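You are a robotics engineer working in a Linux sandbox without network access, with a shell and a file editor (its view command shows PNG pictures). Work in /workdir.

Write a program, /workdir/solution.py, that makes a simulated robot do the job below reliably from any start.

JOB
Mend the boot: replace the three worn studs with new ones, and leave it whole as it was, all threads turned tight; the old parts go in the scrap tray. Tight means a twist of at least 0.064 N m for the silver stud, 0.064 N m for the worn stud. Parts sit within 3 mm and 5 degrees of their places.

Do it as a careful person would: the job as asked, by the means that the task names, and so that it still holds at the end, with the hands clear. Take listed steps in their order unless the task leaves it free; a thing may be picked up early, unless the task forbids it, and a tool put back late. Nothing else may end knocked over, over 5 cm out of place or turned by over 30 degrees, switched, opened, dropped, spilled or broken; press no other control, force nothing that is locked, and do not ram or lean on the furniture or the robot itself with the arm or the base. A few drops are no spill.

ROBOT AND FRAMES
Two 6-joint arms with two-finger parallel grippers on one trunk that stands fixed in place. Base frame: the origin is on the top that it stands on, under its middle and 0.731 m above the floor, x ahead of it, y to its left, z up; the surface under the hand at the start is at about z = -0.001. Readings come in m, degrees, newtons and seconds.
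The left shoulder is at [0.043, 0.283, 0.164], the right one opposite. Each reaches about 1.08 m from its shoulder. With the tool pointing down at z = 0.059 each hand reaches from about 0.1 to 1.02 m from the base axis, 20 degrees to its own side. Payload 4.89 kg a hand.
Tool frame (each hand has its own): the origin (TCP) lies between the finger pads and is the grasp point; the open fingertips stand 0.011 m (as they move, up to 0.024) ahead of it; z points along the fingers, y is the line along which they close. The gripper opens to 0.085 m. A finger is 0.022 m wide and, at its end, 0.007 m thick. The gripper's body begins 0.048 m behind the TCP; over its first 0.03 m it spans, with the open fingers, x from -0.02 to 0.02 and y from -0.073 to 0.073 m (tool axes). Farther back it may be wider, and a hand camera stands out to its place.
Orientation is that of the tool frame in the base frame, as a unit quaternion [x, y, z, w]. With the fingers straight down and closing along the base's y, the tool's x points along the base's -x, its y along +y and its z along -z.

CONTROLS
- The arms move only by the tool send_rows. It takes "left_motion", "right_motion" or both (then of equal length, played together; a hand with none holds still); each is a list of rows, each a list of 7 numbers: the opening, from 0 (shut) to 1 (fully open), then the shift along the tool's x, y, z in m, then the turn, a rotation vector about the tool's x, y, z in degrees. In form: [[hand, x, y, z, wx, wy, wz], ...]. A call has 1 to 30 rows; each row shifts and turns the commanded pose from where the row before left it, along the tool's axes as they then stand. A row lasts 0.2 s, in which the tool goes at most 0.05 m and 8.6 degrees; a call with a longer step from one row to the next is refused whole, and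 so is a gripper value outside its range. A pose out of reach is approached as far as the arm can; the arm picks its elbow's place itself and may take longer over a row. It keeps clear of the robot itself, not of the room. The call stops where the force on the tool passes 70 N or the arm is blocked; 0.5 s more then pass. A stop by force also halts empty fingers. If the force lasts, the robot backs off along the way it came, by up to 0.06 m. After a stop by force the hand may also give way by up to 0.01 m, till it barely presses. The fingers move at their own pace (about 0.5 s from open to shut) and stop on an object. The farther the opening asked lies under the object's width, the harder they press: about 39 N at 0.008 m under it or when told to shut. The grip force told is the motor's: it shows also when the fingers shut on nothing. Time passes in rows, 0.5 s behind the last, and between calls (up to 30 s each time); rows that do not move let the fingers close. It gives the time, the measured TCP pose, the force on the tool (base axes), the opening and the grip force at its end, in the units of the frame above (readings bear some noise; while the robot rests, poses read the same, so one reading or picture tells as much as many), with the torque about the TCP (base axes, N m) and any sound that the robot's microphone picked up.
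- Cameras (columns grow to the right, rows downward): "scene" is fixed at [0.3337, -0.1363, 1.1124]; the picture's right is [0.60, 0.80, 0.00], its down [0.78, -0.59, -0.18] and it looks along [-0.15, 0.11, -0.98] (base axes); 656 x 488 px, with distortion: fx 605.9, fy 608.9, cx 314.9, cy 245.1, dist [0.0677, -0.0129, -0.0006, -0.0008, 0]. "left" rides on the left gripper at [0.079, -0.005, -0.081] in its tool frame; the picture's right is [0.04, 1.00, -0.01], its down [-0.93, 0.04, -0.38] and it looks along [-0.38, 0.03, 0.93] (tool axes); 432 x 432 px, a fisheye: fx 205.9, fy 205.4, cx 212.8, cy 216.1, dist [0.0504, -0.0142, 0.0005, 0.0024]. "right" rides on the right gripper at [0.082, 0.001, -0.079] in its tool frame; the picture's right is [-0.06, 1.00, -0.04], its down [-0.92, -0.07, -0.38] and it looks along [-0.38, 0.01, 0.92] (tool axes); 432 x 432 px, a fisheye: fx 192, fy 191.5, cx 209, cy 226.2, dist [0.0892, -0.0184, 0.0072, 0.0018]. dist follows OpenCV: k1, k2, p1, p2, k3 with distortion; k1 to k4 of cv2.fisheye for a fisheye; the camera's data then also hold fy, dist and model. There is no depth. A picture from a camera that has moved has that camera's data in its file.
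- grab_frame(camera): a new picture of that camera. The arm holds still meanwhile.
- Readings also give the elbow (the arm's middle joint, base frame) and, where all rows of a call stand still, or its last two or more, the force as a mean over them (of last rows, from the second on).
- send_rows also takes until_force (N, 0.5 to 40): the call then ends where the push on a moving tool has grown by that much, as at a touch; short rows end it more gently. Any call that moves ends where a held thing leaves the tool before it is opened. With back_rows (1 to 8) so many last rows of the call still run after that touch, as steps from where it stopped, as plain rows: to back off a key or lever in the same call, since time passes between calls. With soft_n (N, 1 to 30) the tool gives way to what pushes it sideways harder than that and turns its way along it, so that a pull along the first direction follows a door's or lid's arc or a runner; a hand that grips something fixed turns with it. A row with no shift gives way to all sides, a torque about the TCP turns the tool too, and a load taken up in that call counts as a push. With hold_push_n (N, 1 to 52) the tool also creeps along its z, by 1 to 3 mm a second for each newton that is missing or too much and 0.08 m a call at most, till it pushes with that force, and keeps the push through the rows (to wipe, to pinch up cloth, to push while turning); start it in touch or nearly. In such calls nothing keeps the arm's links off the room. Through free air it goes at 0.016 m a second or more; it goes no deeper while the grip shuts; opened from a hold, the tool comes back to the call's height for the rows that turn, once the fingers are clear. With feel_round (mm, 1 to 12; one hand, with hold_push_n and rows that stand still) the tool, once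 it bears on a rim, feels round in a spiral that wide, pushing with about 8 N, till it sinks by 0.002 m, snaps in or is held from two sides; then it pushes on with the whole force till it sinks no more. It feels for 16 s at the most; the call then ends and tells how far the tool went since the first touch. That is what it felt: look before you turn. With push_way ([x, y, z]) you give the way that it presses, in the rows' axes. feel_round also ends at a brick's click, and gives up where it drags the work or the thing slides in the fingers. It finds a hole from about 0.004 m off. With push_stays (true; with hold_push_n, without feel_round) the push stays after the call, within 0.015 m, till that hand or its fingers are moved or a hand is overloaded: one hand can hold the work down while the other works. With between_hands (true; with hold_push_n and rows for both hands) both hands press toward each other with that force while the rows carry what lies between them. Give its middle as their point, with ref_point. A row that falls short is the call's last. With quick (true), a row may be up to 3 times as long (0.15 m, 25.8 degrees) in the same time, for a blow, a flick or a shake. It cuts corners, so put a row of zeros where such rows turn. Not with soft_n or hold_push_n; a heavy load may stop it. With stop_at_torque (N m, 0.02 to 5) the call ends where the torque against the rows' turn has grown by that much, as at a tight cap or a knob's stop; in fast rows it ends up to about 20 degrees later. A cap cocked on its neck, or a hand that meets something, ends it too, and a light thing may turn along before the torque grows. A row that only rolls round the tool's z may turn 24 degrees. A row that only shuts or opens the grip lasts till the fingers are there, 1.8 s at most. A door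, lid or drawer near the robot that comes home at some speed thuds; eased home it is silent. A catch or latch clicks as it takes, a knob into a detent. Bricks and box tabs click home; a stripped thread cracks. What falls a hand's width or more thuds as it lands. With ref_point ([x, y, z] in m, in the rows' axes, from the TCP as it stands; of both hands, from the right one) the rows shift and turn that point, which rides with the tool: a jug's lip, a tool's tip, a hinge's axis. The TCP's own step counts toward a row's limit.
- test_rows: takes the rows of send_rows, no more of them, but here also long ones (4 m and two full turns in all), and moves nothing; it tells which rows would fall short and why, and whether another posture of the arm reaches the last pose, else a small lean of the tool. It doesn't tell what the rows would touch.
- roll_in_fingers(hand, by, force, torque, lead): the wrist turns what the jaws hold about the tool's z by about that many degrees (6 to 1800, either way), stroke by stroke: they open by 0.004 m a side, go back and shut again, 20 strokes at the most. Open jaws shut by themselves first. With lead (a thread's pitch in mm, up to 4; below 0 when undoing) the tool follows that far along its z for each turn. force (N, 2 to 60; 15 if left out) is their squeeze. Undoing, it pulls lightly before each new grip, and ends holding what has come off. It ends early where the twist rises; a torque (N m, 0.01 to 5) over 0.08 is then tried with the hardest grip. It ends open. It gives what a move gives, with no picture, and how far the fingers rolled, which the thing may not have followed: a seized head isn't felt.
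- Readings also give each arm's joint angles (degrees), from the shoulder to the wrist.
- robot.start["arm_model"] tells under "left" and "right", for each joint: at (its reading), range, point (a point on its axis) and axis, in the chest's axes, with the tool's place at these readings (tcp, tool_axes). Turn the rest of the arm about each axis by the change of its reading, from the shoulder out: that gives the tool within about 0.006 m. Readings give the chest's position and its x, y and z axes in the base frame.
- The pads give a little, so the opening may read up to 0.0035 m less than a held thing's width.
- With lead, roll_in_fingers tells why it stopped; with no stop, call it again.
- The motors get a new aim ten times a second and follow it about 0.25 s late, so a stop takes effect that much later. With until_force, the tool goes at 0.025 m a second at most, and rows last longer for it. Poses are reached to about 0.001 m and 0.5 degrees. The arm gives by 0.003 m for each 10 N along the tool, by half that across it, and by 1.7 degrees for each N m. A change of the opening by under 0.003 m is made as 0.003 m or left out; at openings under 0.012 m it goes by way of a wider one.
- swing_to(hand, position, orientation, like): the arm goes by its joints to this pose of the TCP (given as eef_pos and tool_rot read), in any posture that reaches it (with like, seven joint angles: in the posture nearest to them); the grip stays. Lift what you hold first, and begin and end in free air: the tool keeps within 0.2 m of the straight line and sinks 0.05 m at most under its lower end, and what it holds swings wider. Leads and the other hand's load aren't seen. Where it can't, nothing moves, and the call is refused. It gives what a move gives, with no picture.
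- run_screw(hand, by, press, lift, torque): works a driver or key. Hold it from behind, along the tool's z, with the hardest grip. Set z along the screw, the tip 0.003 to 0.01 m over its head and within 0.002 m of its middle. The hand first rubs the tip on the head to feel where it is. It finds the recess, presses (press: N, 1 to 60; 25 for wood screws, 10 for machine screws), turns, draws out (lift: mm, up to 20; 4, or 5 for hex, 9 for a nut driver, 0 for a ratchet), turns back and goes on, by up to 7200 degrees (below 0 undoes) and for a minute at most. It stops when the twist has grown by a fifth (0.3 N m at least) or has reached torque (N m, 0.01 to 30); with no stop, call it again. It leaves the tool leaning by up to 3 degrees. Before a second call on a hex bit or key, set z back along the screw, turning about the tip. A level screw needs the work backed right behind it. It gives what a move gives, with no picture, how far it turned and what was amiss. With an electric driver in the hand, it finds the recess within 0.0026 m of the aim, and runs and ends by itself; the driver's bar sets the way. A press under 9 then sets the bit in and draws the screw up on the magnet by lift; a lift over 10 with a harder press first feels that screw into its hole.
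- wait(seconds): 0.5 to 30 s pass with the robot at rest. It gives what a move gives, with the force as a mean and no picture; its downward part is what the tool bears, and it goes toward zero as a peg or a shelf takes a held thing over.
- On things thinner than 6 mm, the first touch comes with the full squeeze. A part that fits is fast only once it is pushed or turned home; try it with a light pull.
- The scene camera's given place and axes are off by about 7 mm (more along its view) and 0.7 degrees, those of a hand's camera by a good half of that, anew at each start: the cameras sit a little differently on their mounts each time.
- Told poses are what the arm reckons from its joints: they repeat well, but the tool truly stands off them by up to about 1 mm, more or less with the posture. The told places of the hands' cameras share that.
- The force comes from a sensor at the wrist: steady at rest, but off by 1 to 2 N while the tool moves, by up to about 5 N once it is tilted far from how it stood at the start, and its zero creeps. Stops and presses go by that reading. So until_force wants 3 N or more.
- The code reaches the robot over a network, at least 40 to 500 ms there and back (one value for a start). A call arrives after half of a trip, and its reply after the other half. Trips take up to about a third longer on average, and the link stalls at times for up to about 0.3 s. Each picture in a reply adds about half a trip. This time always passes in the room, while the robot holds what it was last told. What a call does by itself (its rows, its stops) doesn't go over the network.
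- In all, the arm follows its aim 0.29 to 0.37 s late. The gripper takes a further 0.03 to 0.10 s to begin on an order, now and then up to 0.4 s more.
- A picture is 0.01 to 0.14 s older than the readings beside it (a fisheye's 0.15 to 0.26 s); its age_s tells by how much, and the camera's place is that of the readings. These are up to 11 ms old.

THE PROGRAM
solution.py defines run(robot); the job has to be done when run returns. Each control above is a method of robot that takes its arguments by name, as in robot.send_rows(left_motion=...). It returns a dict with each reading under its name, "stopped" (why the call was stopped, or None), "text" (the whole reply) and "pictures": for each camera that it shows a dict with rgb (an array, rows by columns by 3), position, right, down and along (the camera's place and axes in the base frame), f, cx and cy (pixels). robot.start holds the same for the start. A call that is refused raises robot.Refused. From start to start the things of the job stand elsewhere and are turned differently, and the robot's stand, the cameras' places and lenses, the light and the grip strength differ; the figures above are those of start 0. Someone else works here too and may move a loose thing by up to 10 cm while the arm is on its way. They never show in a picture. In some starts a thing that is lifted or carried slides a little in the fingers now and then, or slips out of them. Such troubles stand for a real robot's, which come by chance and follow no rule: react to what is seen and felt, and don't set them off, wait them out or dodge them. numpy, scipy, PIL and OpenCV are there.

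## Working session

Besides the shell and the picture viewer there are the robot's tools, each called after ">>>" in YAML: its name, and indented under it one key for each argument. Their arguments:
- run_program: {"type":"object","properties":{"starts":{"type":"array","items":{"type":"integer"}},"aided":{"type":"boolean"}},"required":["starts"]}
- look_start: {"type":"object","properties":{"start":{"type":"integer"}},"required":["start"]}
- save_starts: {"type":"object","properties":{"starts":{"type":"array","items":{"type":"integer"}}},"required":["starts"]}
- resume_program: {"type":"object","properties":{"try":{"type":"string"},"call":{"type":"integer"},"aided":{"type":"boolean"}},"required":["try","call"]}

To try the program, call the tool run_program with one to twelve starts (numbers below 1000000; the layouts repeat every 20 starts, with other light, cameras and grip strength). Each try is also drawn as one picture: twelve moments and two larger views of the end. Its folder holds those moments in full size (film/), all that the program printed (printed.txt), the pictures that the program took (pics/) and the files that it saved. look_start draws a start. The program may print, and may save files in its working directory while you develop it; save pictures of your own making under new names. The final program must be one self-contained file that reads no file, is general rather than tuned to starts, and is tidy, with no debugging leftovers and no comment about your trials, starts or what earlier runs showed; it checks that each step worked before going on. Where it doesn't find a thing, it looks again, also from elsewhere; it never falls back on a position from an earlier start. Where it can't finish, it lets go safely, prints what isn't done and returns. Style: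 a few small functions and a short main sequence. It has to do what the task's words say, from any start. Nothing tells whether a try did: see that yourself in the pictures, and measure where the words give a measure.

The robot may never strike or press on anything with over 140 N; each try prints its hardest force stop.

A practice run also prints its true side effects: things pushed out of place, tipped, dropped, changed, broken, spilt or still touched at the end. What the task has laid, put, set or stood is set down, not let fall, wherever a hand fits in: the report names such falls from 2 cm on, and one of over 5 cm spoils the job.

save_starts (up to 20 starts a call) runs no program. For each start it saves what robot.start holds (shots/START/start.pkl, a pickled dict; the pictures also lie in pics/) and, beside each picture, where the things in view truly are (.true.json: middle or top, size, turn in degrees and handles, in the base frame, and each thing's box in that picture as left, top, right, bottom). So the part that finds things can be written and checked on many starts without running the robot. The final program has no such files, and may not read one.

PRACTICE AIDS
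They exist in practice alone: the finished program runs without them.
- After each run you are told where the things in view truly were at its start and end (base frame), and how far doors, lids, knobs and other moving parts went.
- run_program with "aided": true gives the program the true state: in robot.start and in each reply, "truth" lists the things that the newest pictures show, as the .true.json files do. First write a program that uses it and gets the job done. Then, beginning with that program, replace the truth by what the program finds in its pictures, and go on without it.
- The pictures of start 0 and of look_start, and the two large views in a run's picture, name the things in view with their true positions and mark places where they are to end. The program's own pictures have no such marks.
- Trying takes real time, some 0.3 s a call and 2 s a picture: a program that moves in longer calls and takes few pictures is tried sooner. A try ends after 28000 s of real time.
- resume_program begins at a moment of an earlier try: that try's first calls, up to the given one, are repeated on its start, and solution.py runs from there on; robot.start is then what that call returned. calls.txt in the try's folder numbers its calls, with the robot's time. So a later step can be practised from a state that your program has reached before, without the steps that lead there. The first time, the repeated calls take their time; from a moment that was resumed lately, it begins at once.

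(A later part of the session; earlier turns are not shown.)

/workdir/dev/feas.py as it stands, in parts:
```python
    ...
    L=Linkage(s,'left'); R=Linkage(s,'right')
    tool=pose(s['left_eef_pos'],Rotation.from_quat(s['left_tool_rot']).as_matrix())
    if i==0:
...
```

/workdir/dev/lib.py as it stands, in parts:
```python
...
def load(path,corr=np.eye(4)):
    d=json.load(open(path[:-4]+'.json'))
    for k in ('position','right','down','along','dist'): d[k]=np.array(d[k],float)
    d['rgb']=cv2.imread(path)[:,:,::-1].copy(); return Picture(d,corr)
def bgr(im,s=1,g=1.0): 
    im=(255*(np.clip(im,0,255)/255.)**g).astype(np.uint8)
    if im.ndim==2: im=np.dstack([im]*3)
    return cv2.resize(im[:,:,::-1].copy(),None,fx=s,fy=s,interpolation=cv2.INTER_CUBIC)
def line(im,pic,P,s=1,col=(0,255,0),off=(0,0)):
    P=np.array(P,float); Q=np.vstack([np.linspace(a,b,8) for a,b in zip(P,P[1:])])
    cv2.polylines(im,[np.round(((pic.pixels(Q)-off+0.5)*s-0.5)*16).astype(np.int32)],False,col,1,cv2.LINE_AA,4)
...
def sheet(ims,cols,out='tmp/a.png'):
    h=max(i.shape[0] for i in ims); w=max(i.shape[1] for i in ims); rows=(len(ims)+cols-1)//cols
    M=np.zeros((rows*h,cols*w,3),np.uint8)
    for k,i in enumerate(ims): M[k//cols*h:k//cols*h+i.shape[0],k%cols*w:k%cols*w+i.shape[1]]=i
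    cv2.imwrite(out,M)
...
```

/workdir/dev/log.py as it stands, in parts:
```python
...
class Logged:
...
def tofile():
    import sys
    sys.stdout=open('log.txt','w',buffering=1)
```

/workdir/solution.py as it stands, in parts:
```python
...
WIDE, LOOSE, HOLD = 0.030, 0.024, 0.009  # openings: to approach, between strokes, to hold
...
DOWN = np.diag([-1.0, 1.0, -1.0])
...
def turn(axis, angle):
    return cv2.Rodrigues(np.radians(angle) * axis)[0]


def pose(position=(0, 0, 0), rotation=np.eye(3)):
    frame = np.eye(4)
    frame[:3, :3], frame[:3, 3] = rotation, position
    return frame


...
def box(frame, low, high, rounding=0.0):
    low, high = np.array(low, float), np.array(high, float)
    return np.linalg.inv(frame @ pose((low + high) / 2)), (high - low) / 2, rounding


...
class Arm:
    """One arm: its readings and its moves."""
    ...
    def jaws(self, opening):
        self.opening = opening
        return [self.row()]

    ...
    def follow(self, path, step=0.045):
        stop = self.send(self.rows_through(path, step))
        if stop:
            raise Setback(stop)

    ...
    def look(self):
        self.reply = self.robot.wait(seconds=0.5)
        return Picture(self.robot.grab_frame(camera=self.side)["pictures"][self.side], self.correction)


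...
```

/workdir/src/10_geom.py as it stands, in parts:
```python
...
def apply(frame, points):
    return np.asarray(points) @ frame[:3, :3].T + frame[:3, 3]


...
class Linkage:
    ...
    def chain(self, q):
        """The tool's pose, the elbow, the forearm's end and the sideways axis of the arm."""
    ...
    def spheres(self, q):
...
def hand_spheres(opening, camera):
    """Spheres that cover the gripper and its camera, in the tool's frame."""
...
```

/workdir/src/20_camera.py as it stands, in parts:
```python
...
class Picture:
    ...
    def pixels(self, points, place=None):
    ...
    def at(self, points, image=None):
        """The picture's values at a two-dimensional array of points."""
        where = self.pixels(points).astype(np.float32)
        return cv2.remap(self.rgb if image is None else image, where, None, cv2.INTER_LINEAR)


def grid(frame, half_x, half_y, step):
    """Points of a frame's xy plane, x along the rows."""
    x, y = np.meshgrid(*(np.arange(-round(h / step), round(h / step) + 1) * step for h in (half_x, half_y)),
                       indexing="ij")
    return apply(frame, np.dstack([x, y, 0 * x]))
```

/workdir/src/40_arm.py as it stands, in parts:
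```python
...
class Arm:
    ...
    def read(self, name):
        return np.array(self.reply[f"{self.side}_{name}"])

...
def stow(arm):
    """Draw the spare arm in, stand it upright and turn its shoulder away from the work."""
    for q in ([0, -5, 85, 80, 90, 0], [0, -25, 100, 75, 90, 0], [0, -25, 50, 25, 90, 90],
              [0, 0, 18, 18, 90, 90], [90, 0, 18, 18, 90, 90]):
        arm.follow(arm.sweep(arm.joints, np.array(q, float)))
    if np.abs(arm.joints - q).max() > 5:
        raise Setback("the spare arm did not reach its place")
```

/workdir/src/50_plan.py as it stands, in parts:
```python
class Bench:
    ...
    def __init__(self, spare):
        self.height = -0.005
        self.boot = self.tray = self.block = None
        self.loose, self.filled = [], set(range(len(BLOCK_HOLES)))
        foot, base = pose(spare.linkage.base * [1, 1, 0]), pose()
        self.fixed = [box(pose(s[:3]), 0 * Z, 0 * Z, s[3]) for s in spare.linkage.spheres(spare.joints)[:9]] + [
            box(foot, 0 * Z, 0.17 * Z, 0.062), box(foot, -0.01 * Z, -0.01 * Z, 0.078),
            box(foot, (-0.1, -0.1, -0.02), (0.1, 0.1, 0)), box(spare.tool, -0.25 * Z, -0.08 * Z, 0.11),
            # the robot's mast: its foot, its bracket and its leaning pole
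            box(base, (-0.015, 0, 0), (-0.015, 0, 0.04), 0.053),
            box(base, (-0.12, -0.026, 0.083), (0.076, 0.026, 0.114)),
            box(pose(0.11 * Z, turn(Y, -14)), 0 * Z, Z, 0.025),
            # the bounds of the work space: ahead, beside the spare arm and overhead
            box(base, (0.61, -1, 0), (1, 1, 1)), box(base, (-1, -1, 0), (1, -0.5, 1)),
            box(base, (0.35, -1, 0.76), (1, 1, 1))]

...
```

View /workdir/shots/10/pics/000_scene.png

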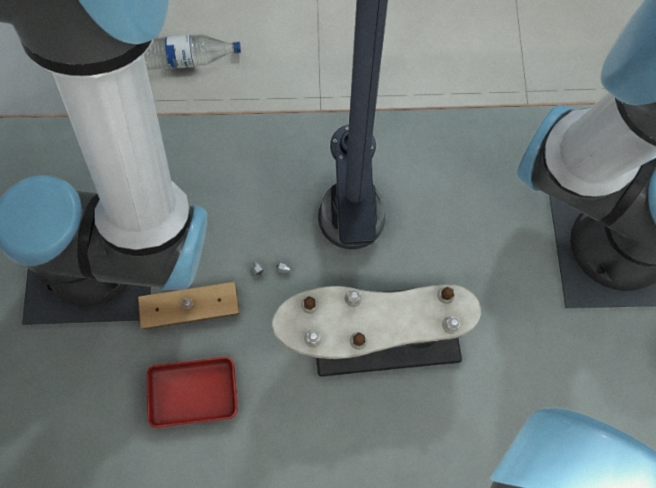

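View /workdir/runs/013_start10/film.png

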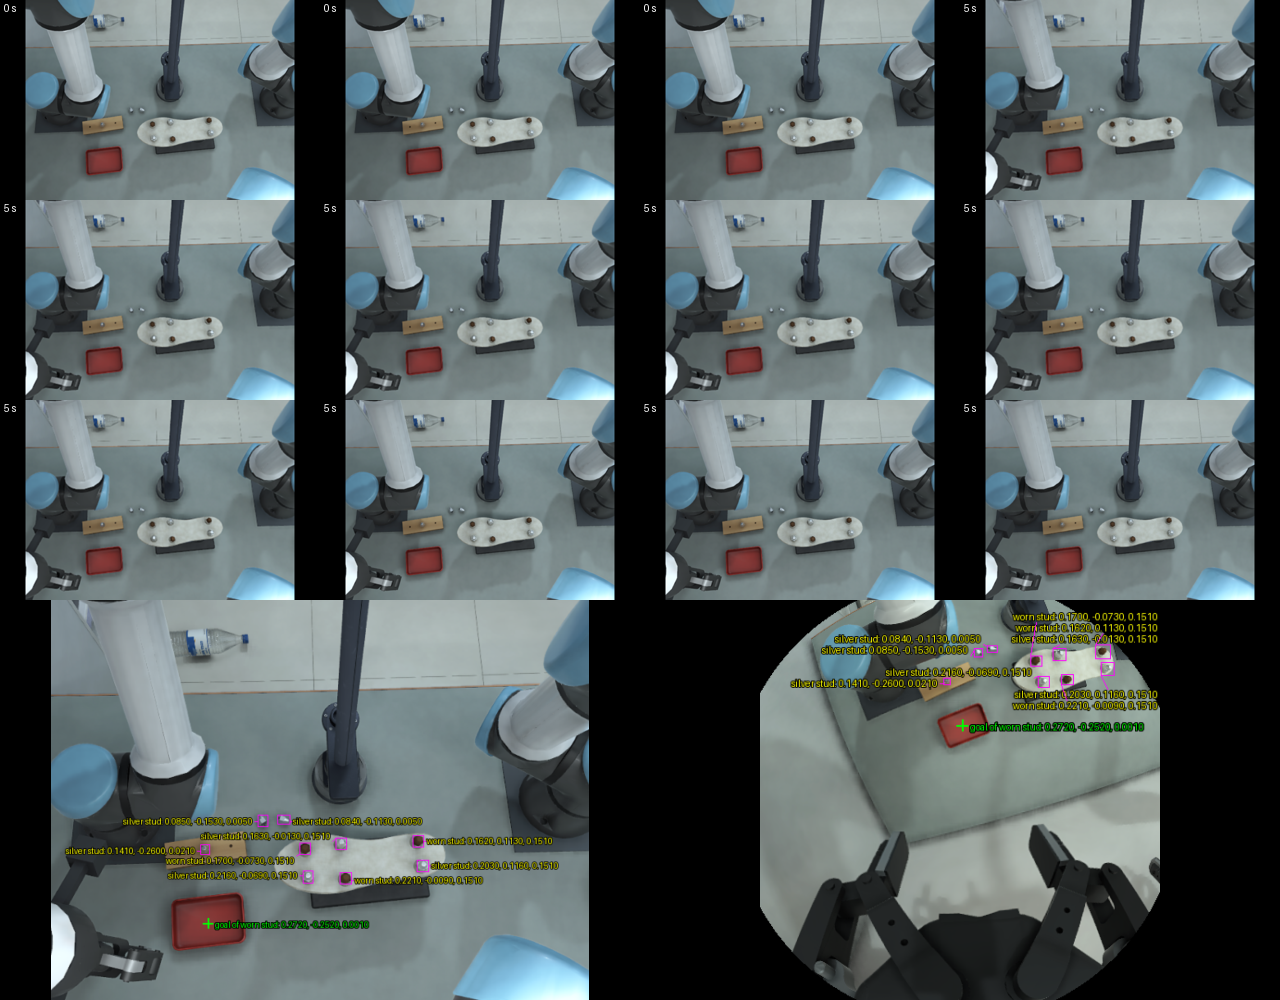

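```bash
cd /workdir && cat > tmp/t.py <<'E'
exec(open('dev/lib.py').read())
ims=[]
for s in (10,15,16,17,18,19):
    for c in ('left','right'):
        p=load(f'shots/{s}/pics/000_{c}.png'); im=bgr(p.rgb,0.8); cv2.putText(im,f'{s} {c} {p.told[:3,3].round(2)}',(5,15),0,0.45,(0,255,255)); ims.append(im)
sheet(ims,4)
for s in range(20):
    st=pickle.load(open(f'shots/{s}/start.pkl','rb'))
    print(s,st['left_eef_pos'],st['right_eef_pos'],st['right_joint angles'],st['right_elbow'])
E
python3 tmp/t.py
```

```text
0 [0.5831, 0.2189, 0.3446] [0.5222, -0.3079, 0.4214] [-2.7, -3.8, 0.0, 82.7, 78.9, 90.0, -2.8] [0.0321, -0.4119, 0.5878]
1 [0.4732, 0.0344, 0.3995] [0.4472, -0.4607, 0.4153] [-26.1, -16.0, 0.0, 93.5, 77.5, 90.0, -26.1] [-0.0421, -0.3619, 0.573]
2 [0.3774, 0.0914, 0.4352] [0.4818, -0.2889, 0.4292] [-0.4, -8.3, 0.0, 85.5, 77.2, 90.0, -0.4] [-0.0008, -0.413, 0.585]
3 [0.4705, 0.0649, 0.4273] [0.5114, -0.3022, 0.4065] [-2.1, -5.4, 0.0, 86.4, 80.9, 90.0, -2.1] [0.0201, -0.412, 0.5869]
4 [0.474, -0.0362, 0.4127] [0.4942, -0.4903, 0.4131] [-27.0, -9.0, 0.0, 88.5, 79.4, 90.0, -27.0] [0.0039, -0.3841, 0.584]
5 [0.4612, 0.1118, 0.3768] [0.4909, -0.3997, 0.3437] [-15.4, -11.2, 0.0, 100.5, 89.4, 90.0, -15.5] [-0.017, -0.3911, 0.5812]
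6 [0.537, 0.1627, 0.3821] [0.487, -0.2783, 0.3979] [1.0, -8.0, 0.0, 89.9, 82.0, 90.0, 1.0] [0.0009, -0.4137, 0.5849]
7 [0.4871, 0.2783, 0.3776] [0.5084, -0.2366, 0.3349] [6.3, -3.4, 0.0, 95.1, 91.5, 90.1, 6.3] [0.0339, -0.4161, 0.5879]
8 [0.4686, 0.0766, 0.3641] [0.4651, -0.3143, 0.3551] [-4.1, -12.9, 0.0, 100.2, 87.3, 90.0, -4.0] [-0.0339, -0.4059, 0.5779]
9 [0.4638, 0.0998, 0.3999] [0.4274, -0.3631, 0.3534] [-12.3, -19.8, 0.0, 105.2, 85.4, 90.0, -12.4] [-0.079, -0.3819, 0.5641]
10 [0.4749, -0.011, 0.4353] [0.4379, -0.3506, 0.3786] [-10.0, -17.6, 0.0, 100.0, 82.5, 90.0, -10.0] [-0.0651, -0.3909, 0.5692]
11 [0.5217, 0.2064, 0.4039] [0.4699, -0.3066, 0.3892] [-2.9, -11.6, 0.0, 94.1, 82.5, 90.0, -2.9] [-0.025, -0.4091, 0.5801]
12 [0.528, 0.1901, 0.3391] [0.4214, -0.2189, 0.442] [10.1, -11.8, 0.0, 86.4, 74.6, 89.9, 10.1] [-0.0271, -0.4279, 0.58]
13 [0.4528, 0.1427, 0.4093] [0.5876, -0.2317, 0.3666] [5.8, 7.1, 0.0, 79.6, 86.7, 90.0, 5.8] [0.112, -0.4079, 0.5861]
14 [0.472, 0.3037, 0.4308] [0.4734, -0.0404, 0.3888] [28.7, 7.5, 0.0, 75.8, 83.4, 90.0, 28.7] [0.105, -0.3871, 0.5848]
15 [0.3764, 0.0956, 0.4424] [0.4845, -0.2825, 0.4296] [0.5, -7.7, 0.0, 85.0, 77.3, 90.0, 0.5] [0.003, -0.4131, 0.585]
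16 [0.4724, 0.0494, 0.4109] [0.5304, -0.4536, 0.403] [-20.6, -4.8, 0.0, 86.4, 81.6, 90.0, -20.6] [0.0289, -0.4009, 0.5879]
17 [0.5609, -0.0077, 0.3485] [0.5744, -0.5374, 0.3964] [-27.5, 2.9, 0.0, 79.8, 82.7, 90.0, -27.5] [0.0819, -0.424, 0.5881]
18 [0.6152, 0.276, 0.3376] [0.5048, -0.2446, 0.421] [5.3, -3.4, 0.0, 82.4, 79.0, 90.0, 5.3] [0.0338, -0.4151, 0.5878]
19 [0.4584, 0.1262, 0.3801] [0.4643, -0.3144, 0.4331] [-4.1, -11.5, 0.0, 87.5, 75.9, 89.9, -4.0] [-0.024, -0.407, 0.5811]
```

View /workdir/tmp/a.png

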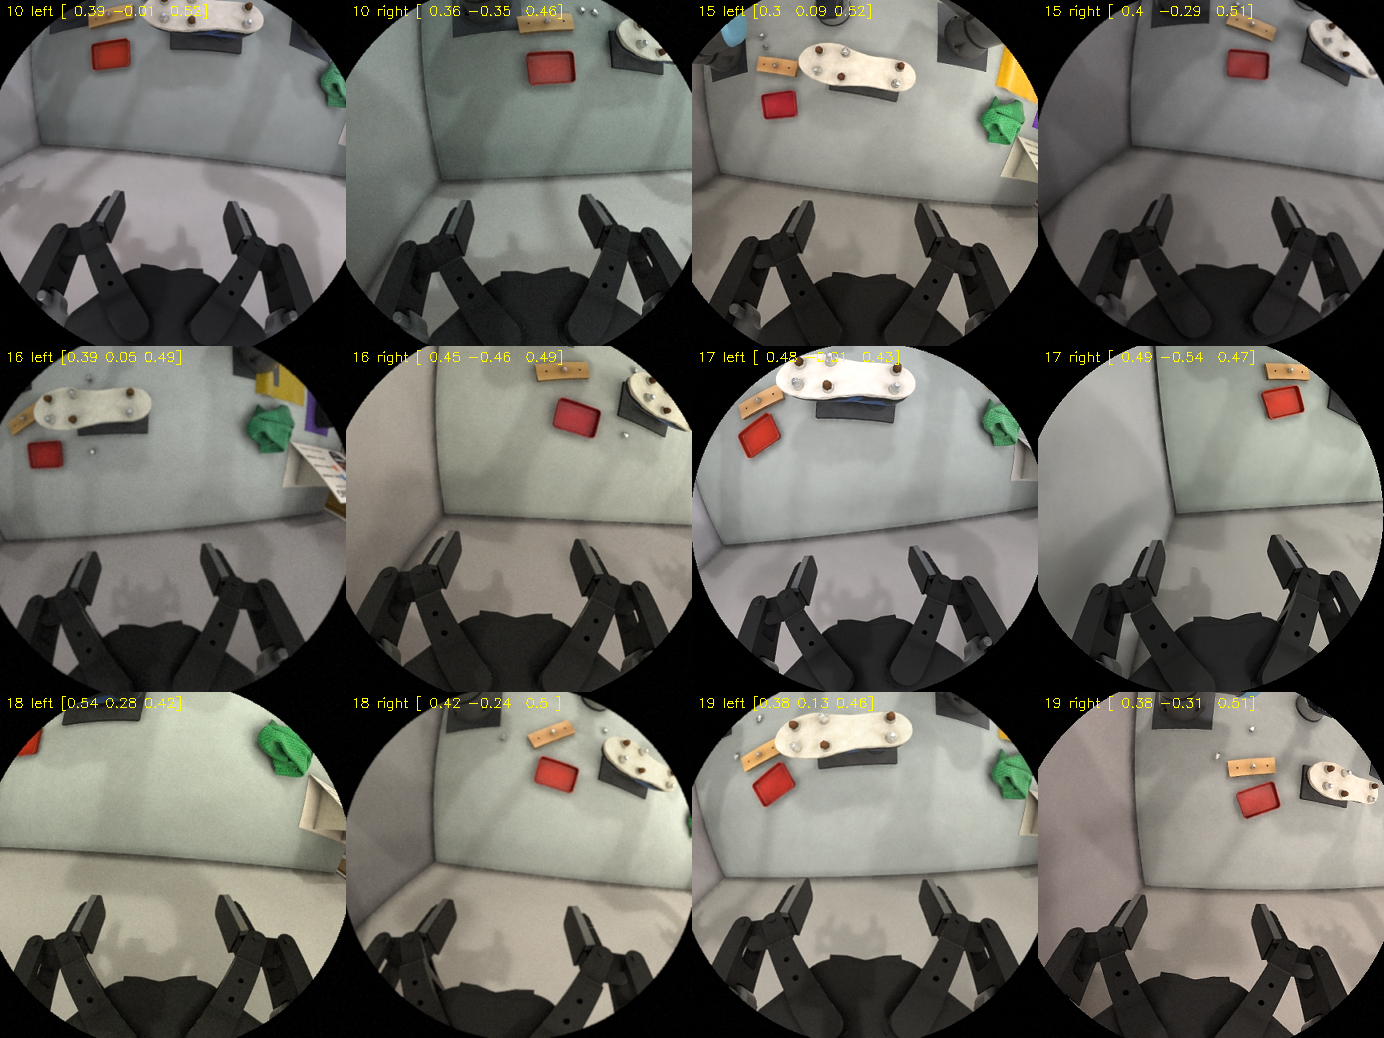

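```bash
cd /workdir && cat > dev/e1.py <<'E'
def run(robot):
    robot=Logged(robot,True); tofile()
    a=Arm(robot,'left')
    a.jaws(WIDE); a.follow([pose([0.4,0.1,0.35],DOWN)])
    R=turn(Y,-80)@DOWN@turn(Z,150)
    for p in ([0.42,0.1,0.33],[0.42,0.1,0.45],[0.32,0.1,0.45],[0.42,0.0,0.4]):
        a.follow([pose(p,R)]); a.look()
E
cat src/*.py dev/log.py dev/e1.py > solution.py
```

```text
(no output)
```

>>> run_program:
  starts: [10]

```text
start 10: the program ran to its end; ended at 15 s after 13 calls; force stops 0; side effects: none; picture: runs/014_start10/film.png
truly, at the start (base frame, m): silver stud middle [0.085, -0.153, 0.005], turned -149.0 degrees; silver stud middle [0.203, 0.116, 0.151], turned -86.0 degrees; silver stud middle [0.163, -0.013, 0.151], turned -86.0 degrees; silver stud middle [0.141, -0.26, 0.021], turned 48.0 degrees; silver stud middle [0.084, -0.113, 0.005], turned 71.0 degrees; silver stud middle [0.216, -0.069, 0.151], turned -86.0 degrees; worn stud middle [0.162, 0.113, 0.151], turned -86.0 degrees; worn stud middle [0.221, -0.009, 0.151], turned -86.0 degrees; worn stud middle [0.17, -0.073, 0.151], turned -86.0 degrees; scrap tray top [0.272, -0.252, 0.001], turned -85.0 degrees; scrap tray middle [0.272, -0.252, 0.008], turned -85.0 degrees
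truly, at the end (base frame, m): silver stud middle [0.085, -0.153, 0.005], turned -149.0 degrees; silver stud middle [0.203, 0.116, 0.151], turned -86.0 degrees; silver stud middle [0.163, -0.013, 0.151], turned -86.0 degrees; silver stud middle [0.141, -0.26, 0.021], turned 48.0 degrees; silver stud middle [0.084, -0.113, 0.005], turned 71.0 degrees; silver stud middle [0.216, -0.069, 0.151], turned -86.0 degrees; worn stud middle [0.221, -0.009, 0.151], turned -86.0 degrees; worn stud middle [0.17, -0.073, 0.151], turned -86.0 degrees; scrap tray top [0.272, -0.252, 0.001], turned -85.0 degrees; rugby boot middle [0.19, 0.017, 0.071], turned -86.0 degrees; scrap tray middle [0.272, -0.252, 0.008], turned -85.0 degrees
```

```bash
cd /workdir && ls runs/014_start10/pics && cat > tmp/t.py <<'E'
exec(open('dev/lib.py').read())
ims=[]
for f in sorted(glob.glob('runs/014_start10/pics/*left.png'))[1:]:
    p=load(f); im=bgr(p.rgb,1.5,0.7); cv2.putText(im,f'{f[-12:]} {p.told[:3,3].round(2)}',(5,15),0,0.45,(0,255,255)); ims.append(im)
sheet(ims,2)
E
python3 tmp/t.py
```

```text
000_left.json
000_left.png
000_right.json
000_right.png
000_scene.json
000_scene.png
005_left.json
005_left.png
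008_left.json
008_left.png
012_left.json
012_left.png
015_left.json
015_left.png
```

View /workdir/tmp/a.png

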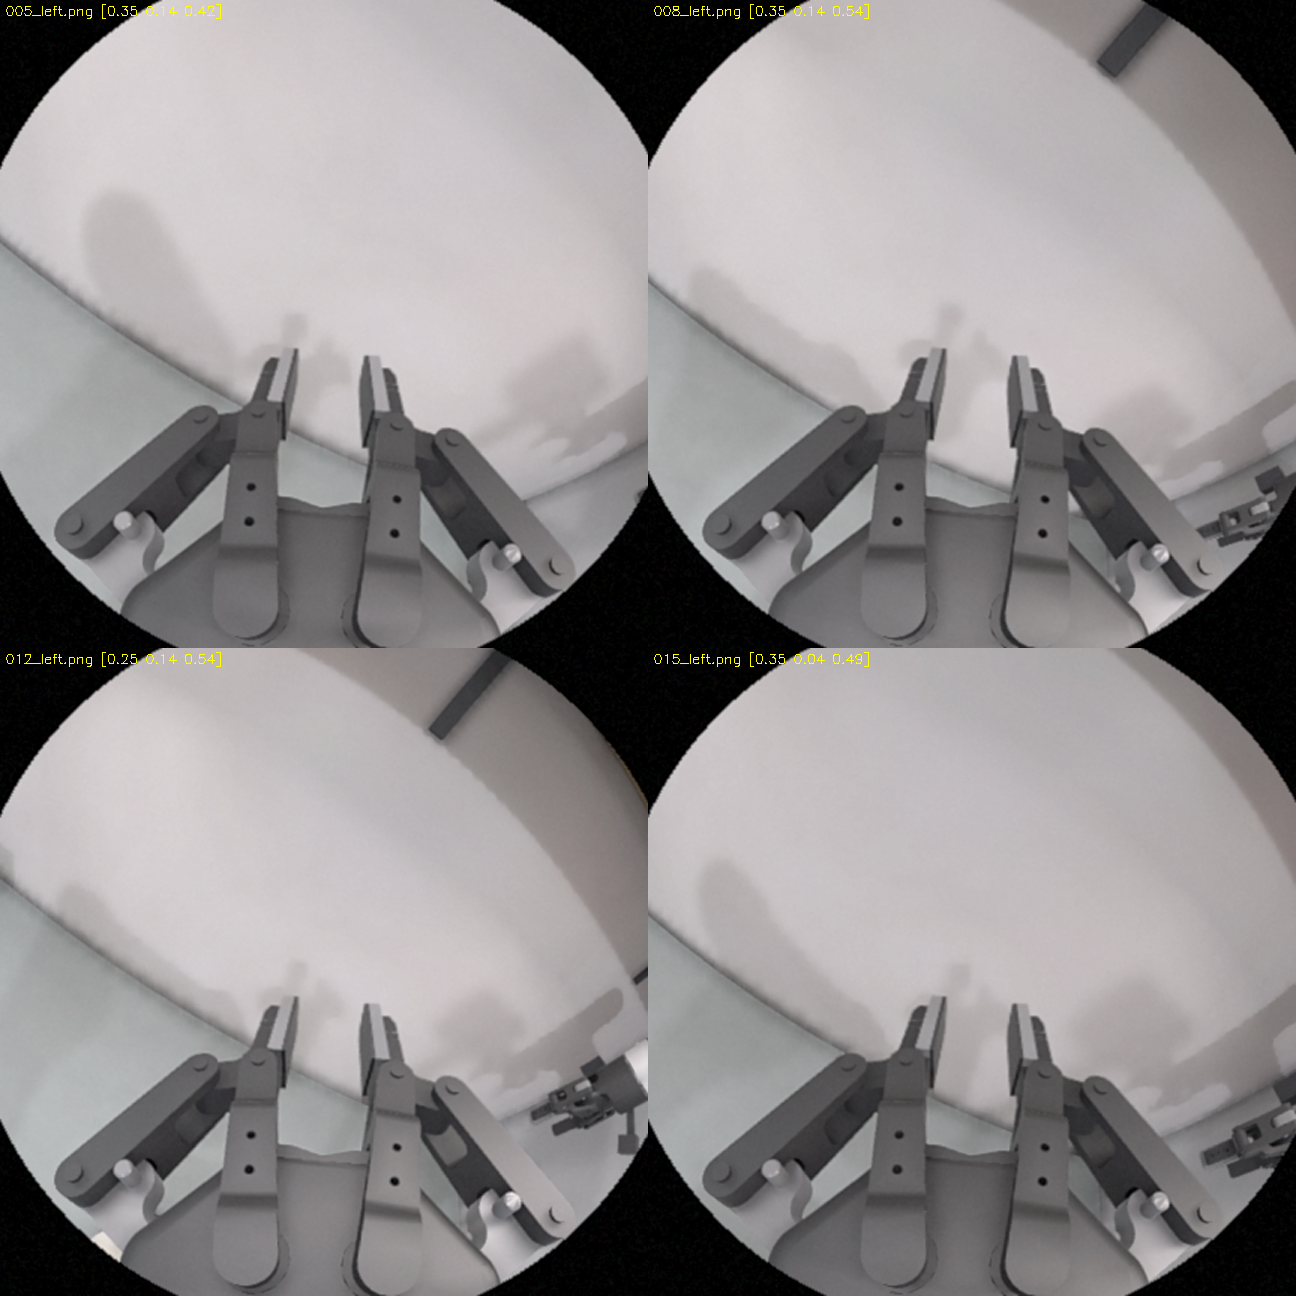

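```bash
cd /workdir && cat >> dev/lib.py <<'E'
def ray(p,uv):
    r=optimize.least_squares(lambda a:p.pixels(p.place[:3,3]+p.place[:3,:3]@Rotation.from_rotvec([*a,0]).apply(Z))-uv,[0.01,0.01])
    return p.place[:3,:3]@Rotation.from_rotvec([*r.x,0]).apply(Z)
def hit(p,uv,n,d):
    r=ray(p,np.array(uv,float)); o=p.place[:3,3]; return o+r*(d-n@o)/(n@r)
E
cat > tmp/t.py <<'E'
exec(open('dev/lib.py').read())
p=load('runs/014_start10/pics/012_left.png')
a=hit(p,np.array([5,878-648])/1.5,Z,-0.003); b=hit(p,np.array([230,1030-648])/1.5,Z,-0.003); c=hit(p,np.array([360,1085-648])/1.5,Z,-0.003); print(a,b,c)
n=np.cross(c-a,Z); n/=np.linalg.norm(n); d=n@a
for uv in ([440,740],[560,880],[620,980],[330,660]): print(hit(p,(np.array(uv)-[0,648])/1.5,n,d))
for uv in ([625,770],[640,800],[495,655],[645,975]): print(hit(p,(np.array(uv)-[0,648])/1.5,Z,0.76))
ims=[]
for s in range(20):
    out=None
    G=grid(pose([0.45,0,-0.005]),0.45,0.7,0.004)
    l=load(f'shots/{s}/pics/000_left.png').at(G); r=load(f'shots/{s}/pics/000_right.png').at(G)
    im=bgr(np.where(G[...,1:2]>-0.1,l,r))
    for x in (0.6,0.7): cv2.line(im,(0,int(x/0.004)),(400,int(x/0.004)),(0,255,0),1)
    for y in (-0.5,0): cv2.line(im,(int((y+0.7)/0.004),0),(int((y+0.7)/0.004),400),(0,255,0),1)
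    cv2.putText(im,f'{s}',(5,15),0,0.45,(0,255,255)); ims.append(im)
sheet(ims,4)
E
python3 tmp/t.py
```

```text
[ 0.6303  0.7855 -0.003 ] [ 0.6281  0.1078 -0.003 ] [ 0.658 -0.249 -0.003]
[0.6484 0.1093 0.6276]
[ 0.6555 -0.1546  0.6151]
[ 0.6635 -0.4526  0.6061]
[0.6442 0.2686 0.6301]
[ 0.6006 -0.0719  0.76  ]
[ 0.6058 -0.1212  0.76  ]
[0.6582 0.1231 0.76  ]
[ 1.0158 -1.0423  0.76  ]
```

View /workdir/tmp/a.png

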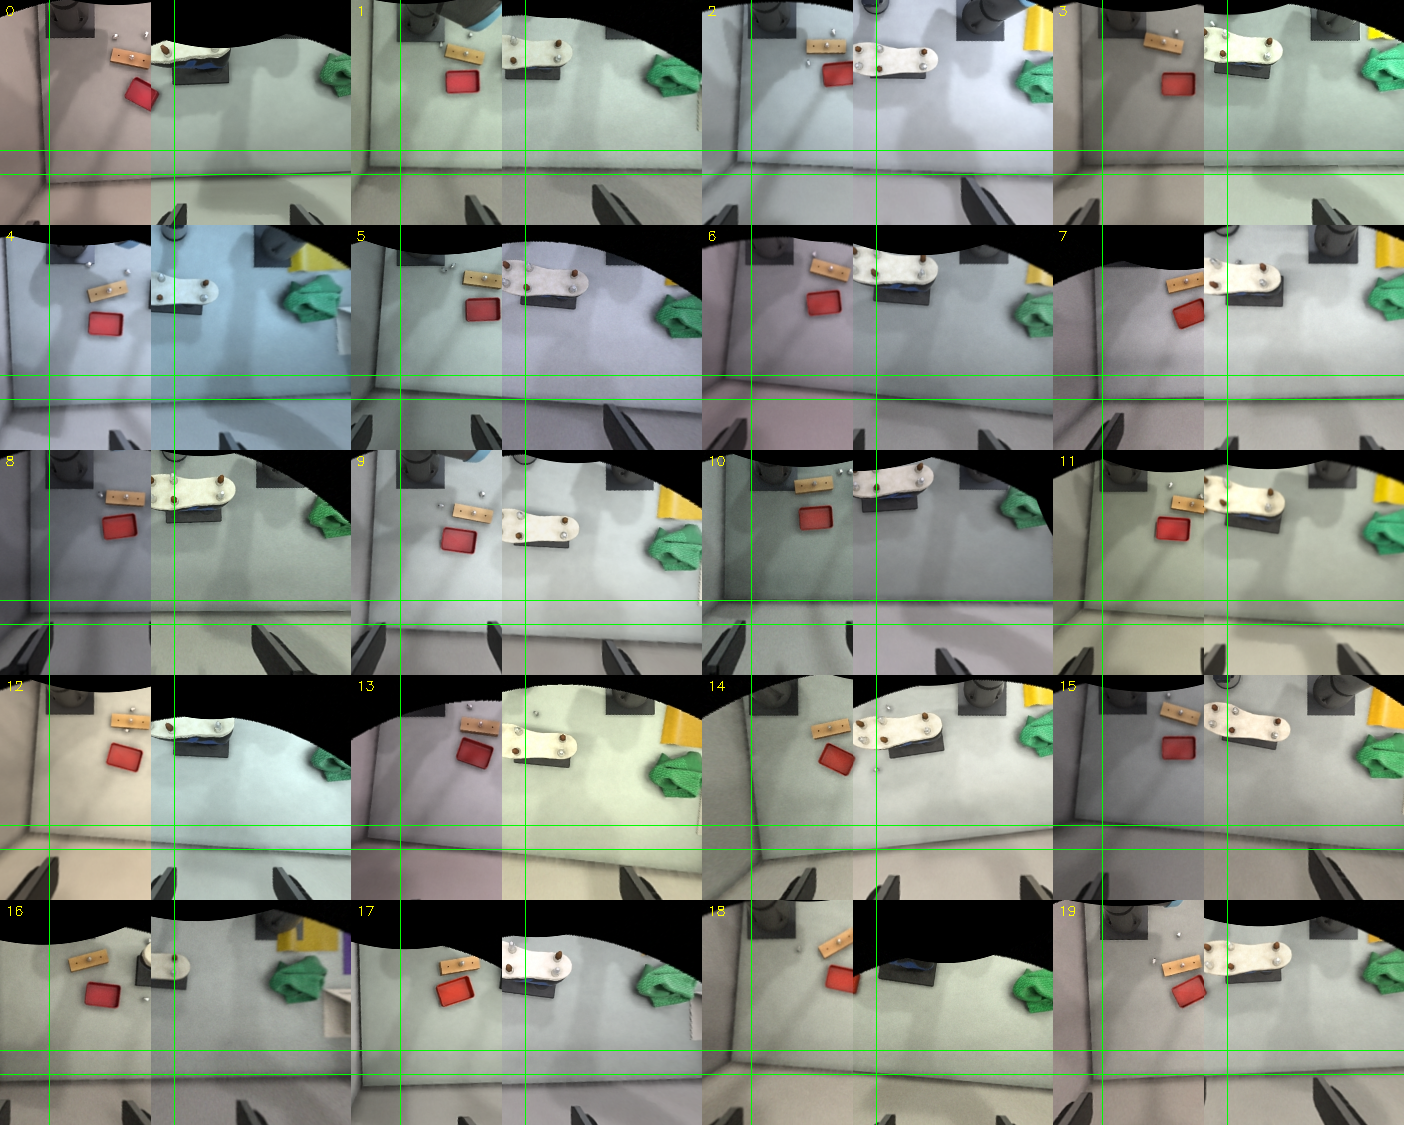

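```bash
cd /workdir && cat >> dev/lib.py <<'E'
def tri(obs):
    A=np.zeros((3,3));b=np.zeros(3)
    for p,uv in obs:
        r=ray(p,np.array(uv,float)); M=np.eye(3)-np.outer(r,r); A+=M; b+=M@p.place[:3,3]
    return np.linalg.solve(A,b)
E
cat > tmp/t.py <<'E'
exec(open('dev/lib.py').read())
p=load('runs/014_start10/pics/012_left.png'); q=load('runs/014_start10/pics/008_left.png')
print(p.told,q.told)
P=tri([(q,np.array([1108-648,68])/1.5),(p,np.array([436,734-648])/1.5)]); print(P,q.pixels(P)*1.5,p.pixels(P)*1.5)
for uv in ([625,770],[640,800],[600,735]): print(hit(p,(np.array(uv)-[0,648])/1.5,Z,P[2]+0.01))
sheet([bgr(p.rgb[:260,230:],4,0.7)],1)
E
python3 tmp/t.py; cat runs/014_start10/log.txt
```

```text
[[ 0.1437 -0.5814  0.8008  0.2508]
 [-0.8244 -0.5179 -0.2281  0.1431]
 [ 0.5474 -0.6274 -0.5538  0.5377]
 [ 0.      0.      0.      1.    ]] [[ 0.1436 -0.5813  0.8009  0.3505]
 [-0.8246 -0.5177 -0.2279  0.1421]
 [ 0.5471 -0.6277 -0.5537  0.5373]
 [ 0.      0.      0.      1.    ]]
[0.6095 0.1199 0.6211] [459.9559  67.9417] [436.0322  86.0412]
[0.3978 0.0527 0.6311]
[0.4    0.0321 0.6311]
[0.3989 0.075  0.6311]
  #1 t=1.5/1 l4  p=[0.3998, 0.1003, 0.3498] F=[0.1, -0.3, 0.9] Tz=0.01 w=0.0301 gf=0.0 j6=26.5
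  #2 t=6.3/3 l20  p=[0.4201, 0.1, 0.3299] F=[0.5, 2.4, 1.5] Tz=-0.29 w=0.0301 gf=0.0 j6=-139.9
  #5 t=8.7/5 l3  p=[0.4199, 0.0995, 0.4502] F=[1.3, 2.0, 1.4] Tz=-0.27 w=0.0301 gf=0.1 j6=-139.7
  #8 t=11.2/7 l3  p=[0.3198, 0.1003, 0.4505] F=[1.4, 2.3, 1.8] Tz=-0.29 w=0.0304 gf=0.1 j6=-132.5
  #11 t=13.9/9 l4  p=[0.4197, -0.0002, 0.3991] F=[1.2, 2.8, 2.4] Tz=-0.35 w=0.0301 gf=0.0 j6=-135.5
```

View /workdir/tmp/a.png

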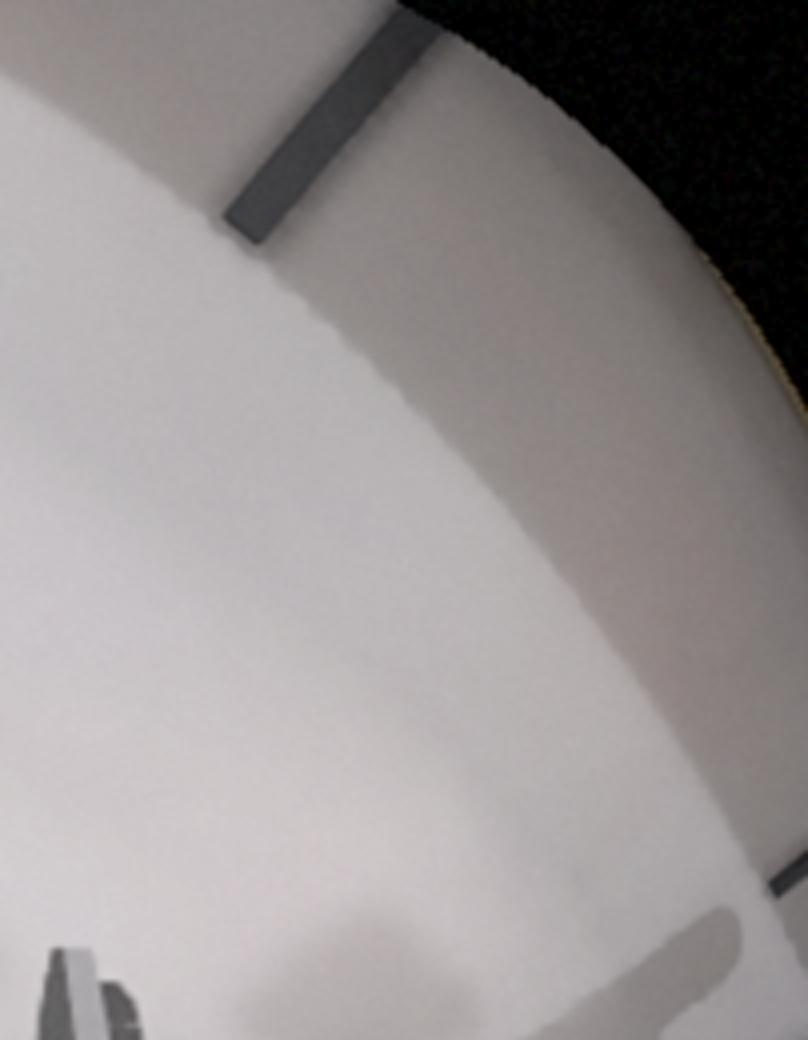

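```bash
cd /workdir && cat > tmp/t.py <<'E'
exec(open('dev/lib.py').read())
st=pickle.load(open('shots/10/start.pkl','rb'))
class R: start=st
a=Arm(R,'right'); L=a.linkage; print(L.hand,L.wrist,L.offset,L.limits.T)
H=hand_spheres(0.085,a.camera)
def chk(path):
    for qa,qb in zip(path,path[1:]):
        mx=-1;my=1;mnx=1;mz=0
        for q in np.linspace(qa,qb,30):
            T=L.chain(q)[0]; S=np.vstack([L.spheres(q),np.column_stack([apply(T,H[:,:3]),H[:,3]])])
            dz=np.maximum(0.74-S[:,2],0); hi=dz<S[:,3]
            if hi.any(): mx=max(mx,(S[hi,0]+np.sqrt(S[hi,3]**2-dz[hi]**2)).max())
            my=min(my,(S[:,1]-S[:,3]).min()); mnx=min(mnx,(S[:,0]-S[:,3]).min())
        print(qb,'max x above .74: %.3f min y %.3f min x %.3f'%(mx,my,mnx),T[:3,3])
chk([a.joints,[0, -5, 85, 80, 90, 0], [0, -25, 100, 75, 90, 0], [0, -25, 50, 25, 90, 90],[0, 0, 18, 18, 90, 90], [90, 0, 18, 18, 90, 90]])
print()
chk([a.joints,[0, -20, 105, 85, 90, 0], [0, -42, 105, 63, 90, 0], [0, -28, 45, 17, 90, 90],[0, -12, 20, 8, 90, 90],[45,-2,18,16,90,90], [90, 0, 18, 18, 90, 90]])
print()
chk([a.joints,[0, -20, 105, 85, 90, 0], [0, -42, 105, 63, 90, 0], [0, -10, 18, 8, 90, 90], [25,-3,18,15,90,90],[50,0,18,18,90,90], [90, 0, 18, 18, 90, 90]])
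E
python3 tmp/t.py
```

```text
0.24204182999999999 0.09998111000000003 0.13399455999999996 [[-168.  -93.    4.  -64. -168. -173.]
 [ 168.  110.  162.  271.  168.  173.]]
[0, -5, 85, 80, 90, 0] max x above .74: -1.000 min y -0.538 min x -0.142 [ 0.5089 -0.2858  0.4136]
[0, -25, 100, 75, 90, 0] max x above .74: -1.000 min y -0.495 min x -0.200 [ 0.3589 -0.2858  0.4088]
[0, -25, 50, 25, 90, 90] max x above .74: 0.382 min y -0.495 min x -0.200 [ 0.146  -0.2858  0.6625]
[0, 0, 18, 18, 90, 90] max x above .74: 0.355 min y -0.495 min x -0.200 [ 0.2811 -0.2858  0.7199]
[90, 0, 18, 18, 90, 90] max x above .74: 0.355 min y -0.500 min x -0.185 [-0.074  -0.1987  0.7199]

[0, -20, 105, 85, 90, 0] max x above .74: -1.000 min y -0.538 min x -0.165 [ 0.4051 -0.2858  0.3557]
[0, -42, 105, 63, 90, 0] max x above .74: -1.000 min y -0.495 min x -0.304 [ 0.2248 -0.2858  0.4159]
[0, -28, 45, 17, 90, 90] max x above .74: 0.258 min y -0.495 min x -0.304 [ 0.075  -0.2858  0.6722]
[0, -12, 20, 8, 90, 90] max x above .74: 0.200 min y -0.495 min x -0.220 [ 0.1262 -0.2858  0.726 ]
[45, -2, 18, 16, 90, 90] max x above .74: 0.203 min y -0.515 min x -0.125 [ 0.1019 -0.1885  0.7237]
[90, 0, 18, 18, 90, 90] max x above .74: 0.193 min y -0.505 min x -0.185 [-0.074  -0.1987  0.7199]

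[0, -20, 105, 85, 90, 0] max x above .74: -1.000 min y -0.538 min x -0.165 [ 0.4051 -0.2858  0.3557]
[0, -42, 105, 63, 90, 0] max x above .74: -1.000 min y -0.495 min x -0.304 [ 0.2248 -0.2858  0.4159]
[0, -10, 18, 8, 90, 90] max x above .74: 0.275 min y -0.495 min x -0.304 [ 0.1407 -0.2858  0.7288]
[25, -3, 18, 15, 90, 90] max x above .74: 0.235 min y -0.506 min x -0.097 [ 0.1658 -0.2226  0.7252]
[50, 0, 18, 18, 90, 90] max x above .74: 0.235 min y -0.504 min x -0.123 [ 0.0995 -0.1643  0.7199]
[90, 0, 18, 18, 90, 90] max x above .74: 0.206 min y -0.500 min x -0.185 [-0.074  -0.1987  0.7199]
```

```bash
cd /workdir && python3 - <<'E'
import re
s=open('src/40_arm.py').read()
s=s.replace("""    for q in ([0, -5, 85, 80, 90, 0], [0, -25, 100, 75, 90, 0], [0, -25, 50, 25, 90, 90],
              [0, 0, 18, 18, 90, 90], [90, 0, 18, 18, 90, 90]):""","""    for q in ([0, -20, 105, 85, 90, 0], [0, -42, 105, 63, 90, 0], [0, -10, 18, 8, 90, 90],
              [40, 0, 18, 18, 90, 90], [90, 0, 18, 18, 90, 90]):""")
open('src/40_arm.py','w').write(s)
s=open('src/50_plan.py').read()
s=s.replace("""            box(base, (0.61, -1, 0), (1, 1, 1)), box(base, (-1, -1, 0), (1, -0.5, 1)),
            box(base, (0.35, -1, 0.76), (1, 1, 1))]""","""            box(base, (0.6, -1, 0), (1, 1, 1)), box(base, (-1, -1, 0), (1, -0.5, 1)),
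            box(base, (0.33, -1, 0.745), (1, 1, 1))]""")
open('src/50_plan.py','w').write(s)
E
cp dev/collect.py dev/e1.py; cat src/*.py dev/log.py dev/e1.py > solution.py
```

```text
(no output)
```

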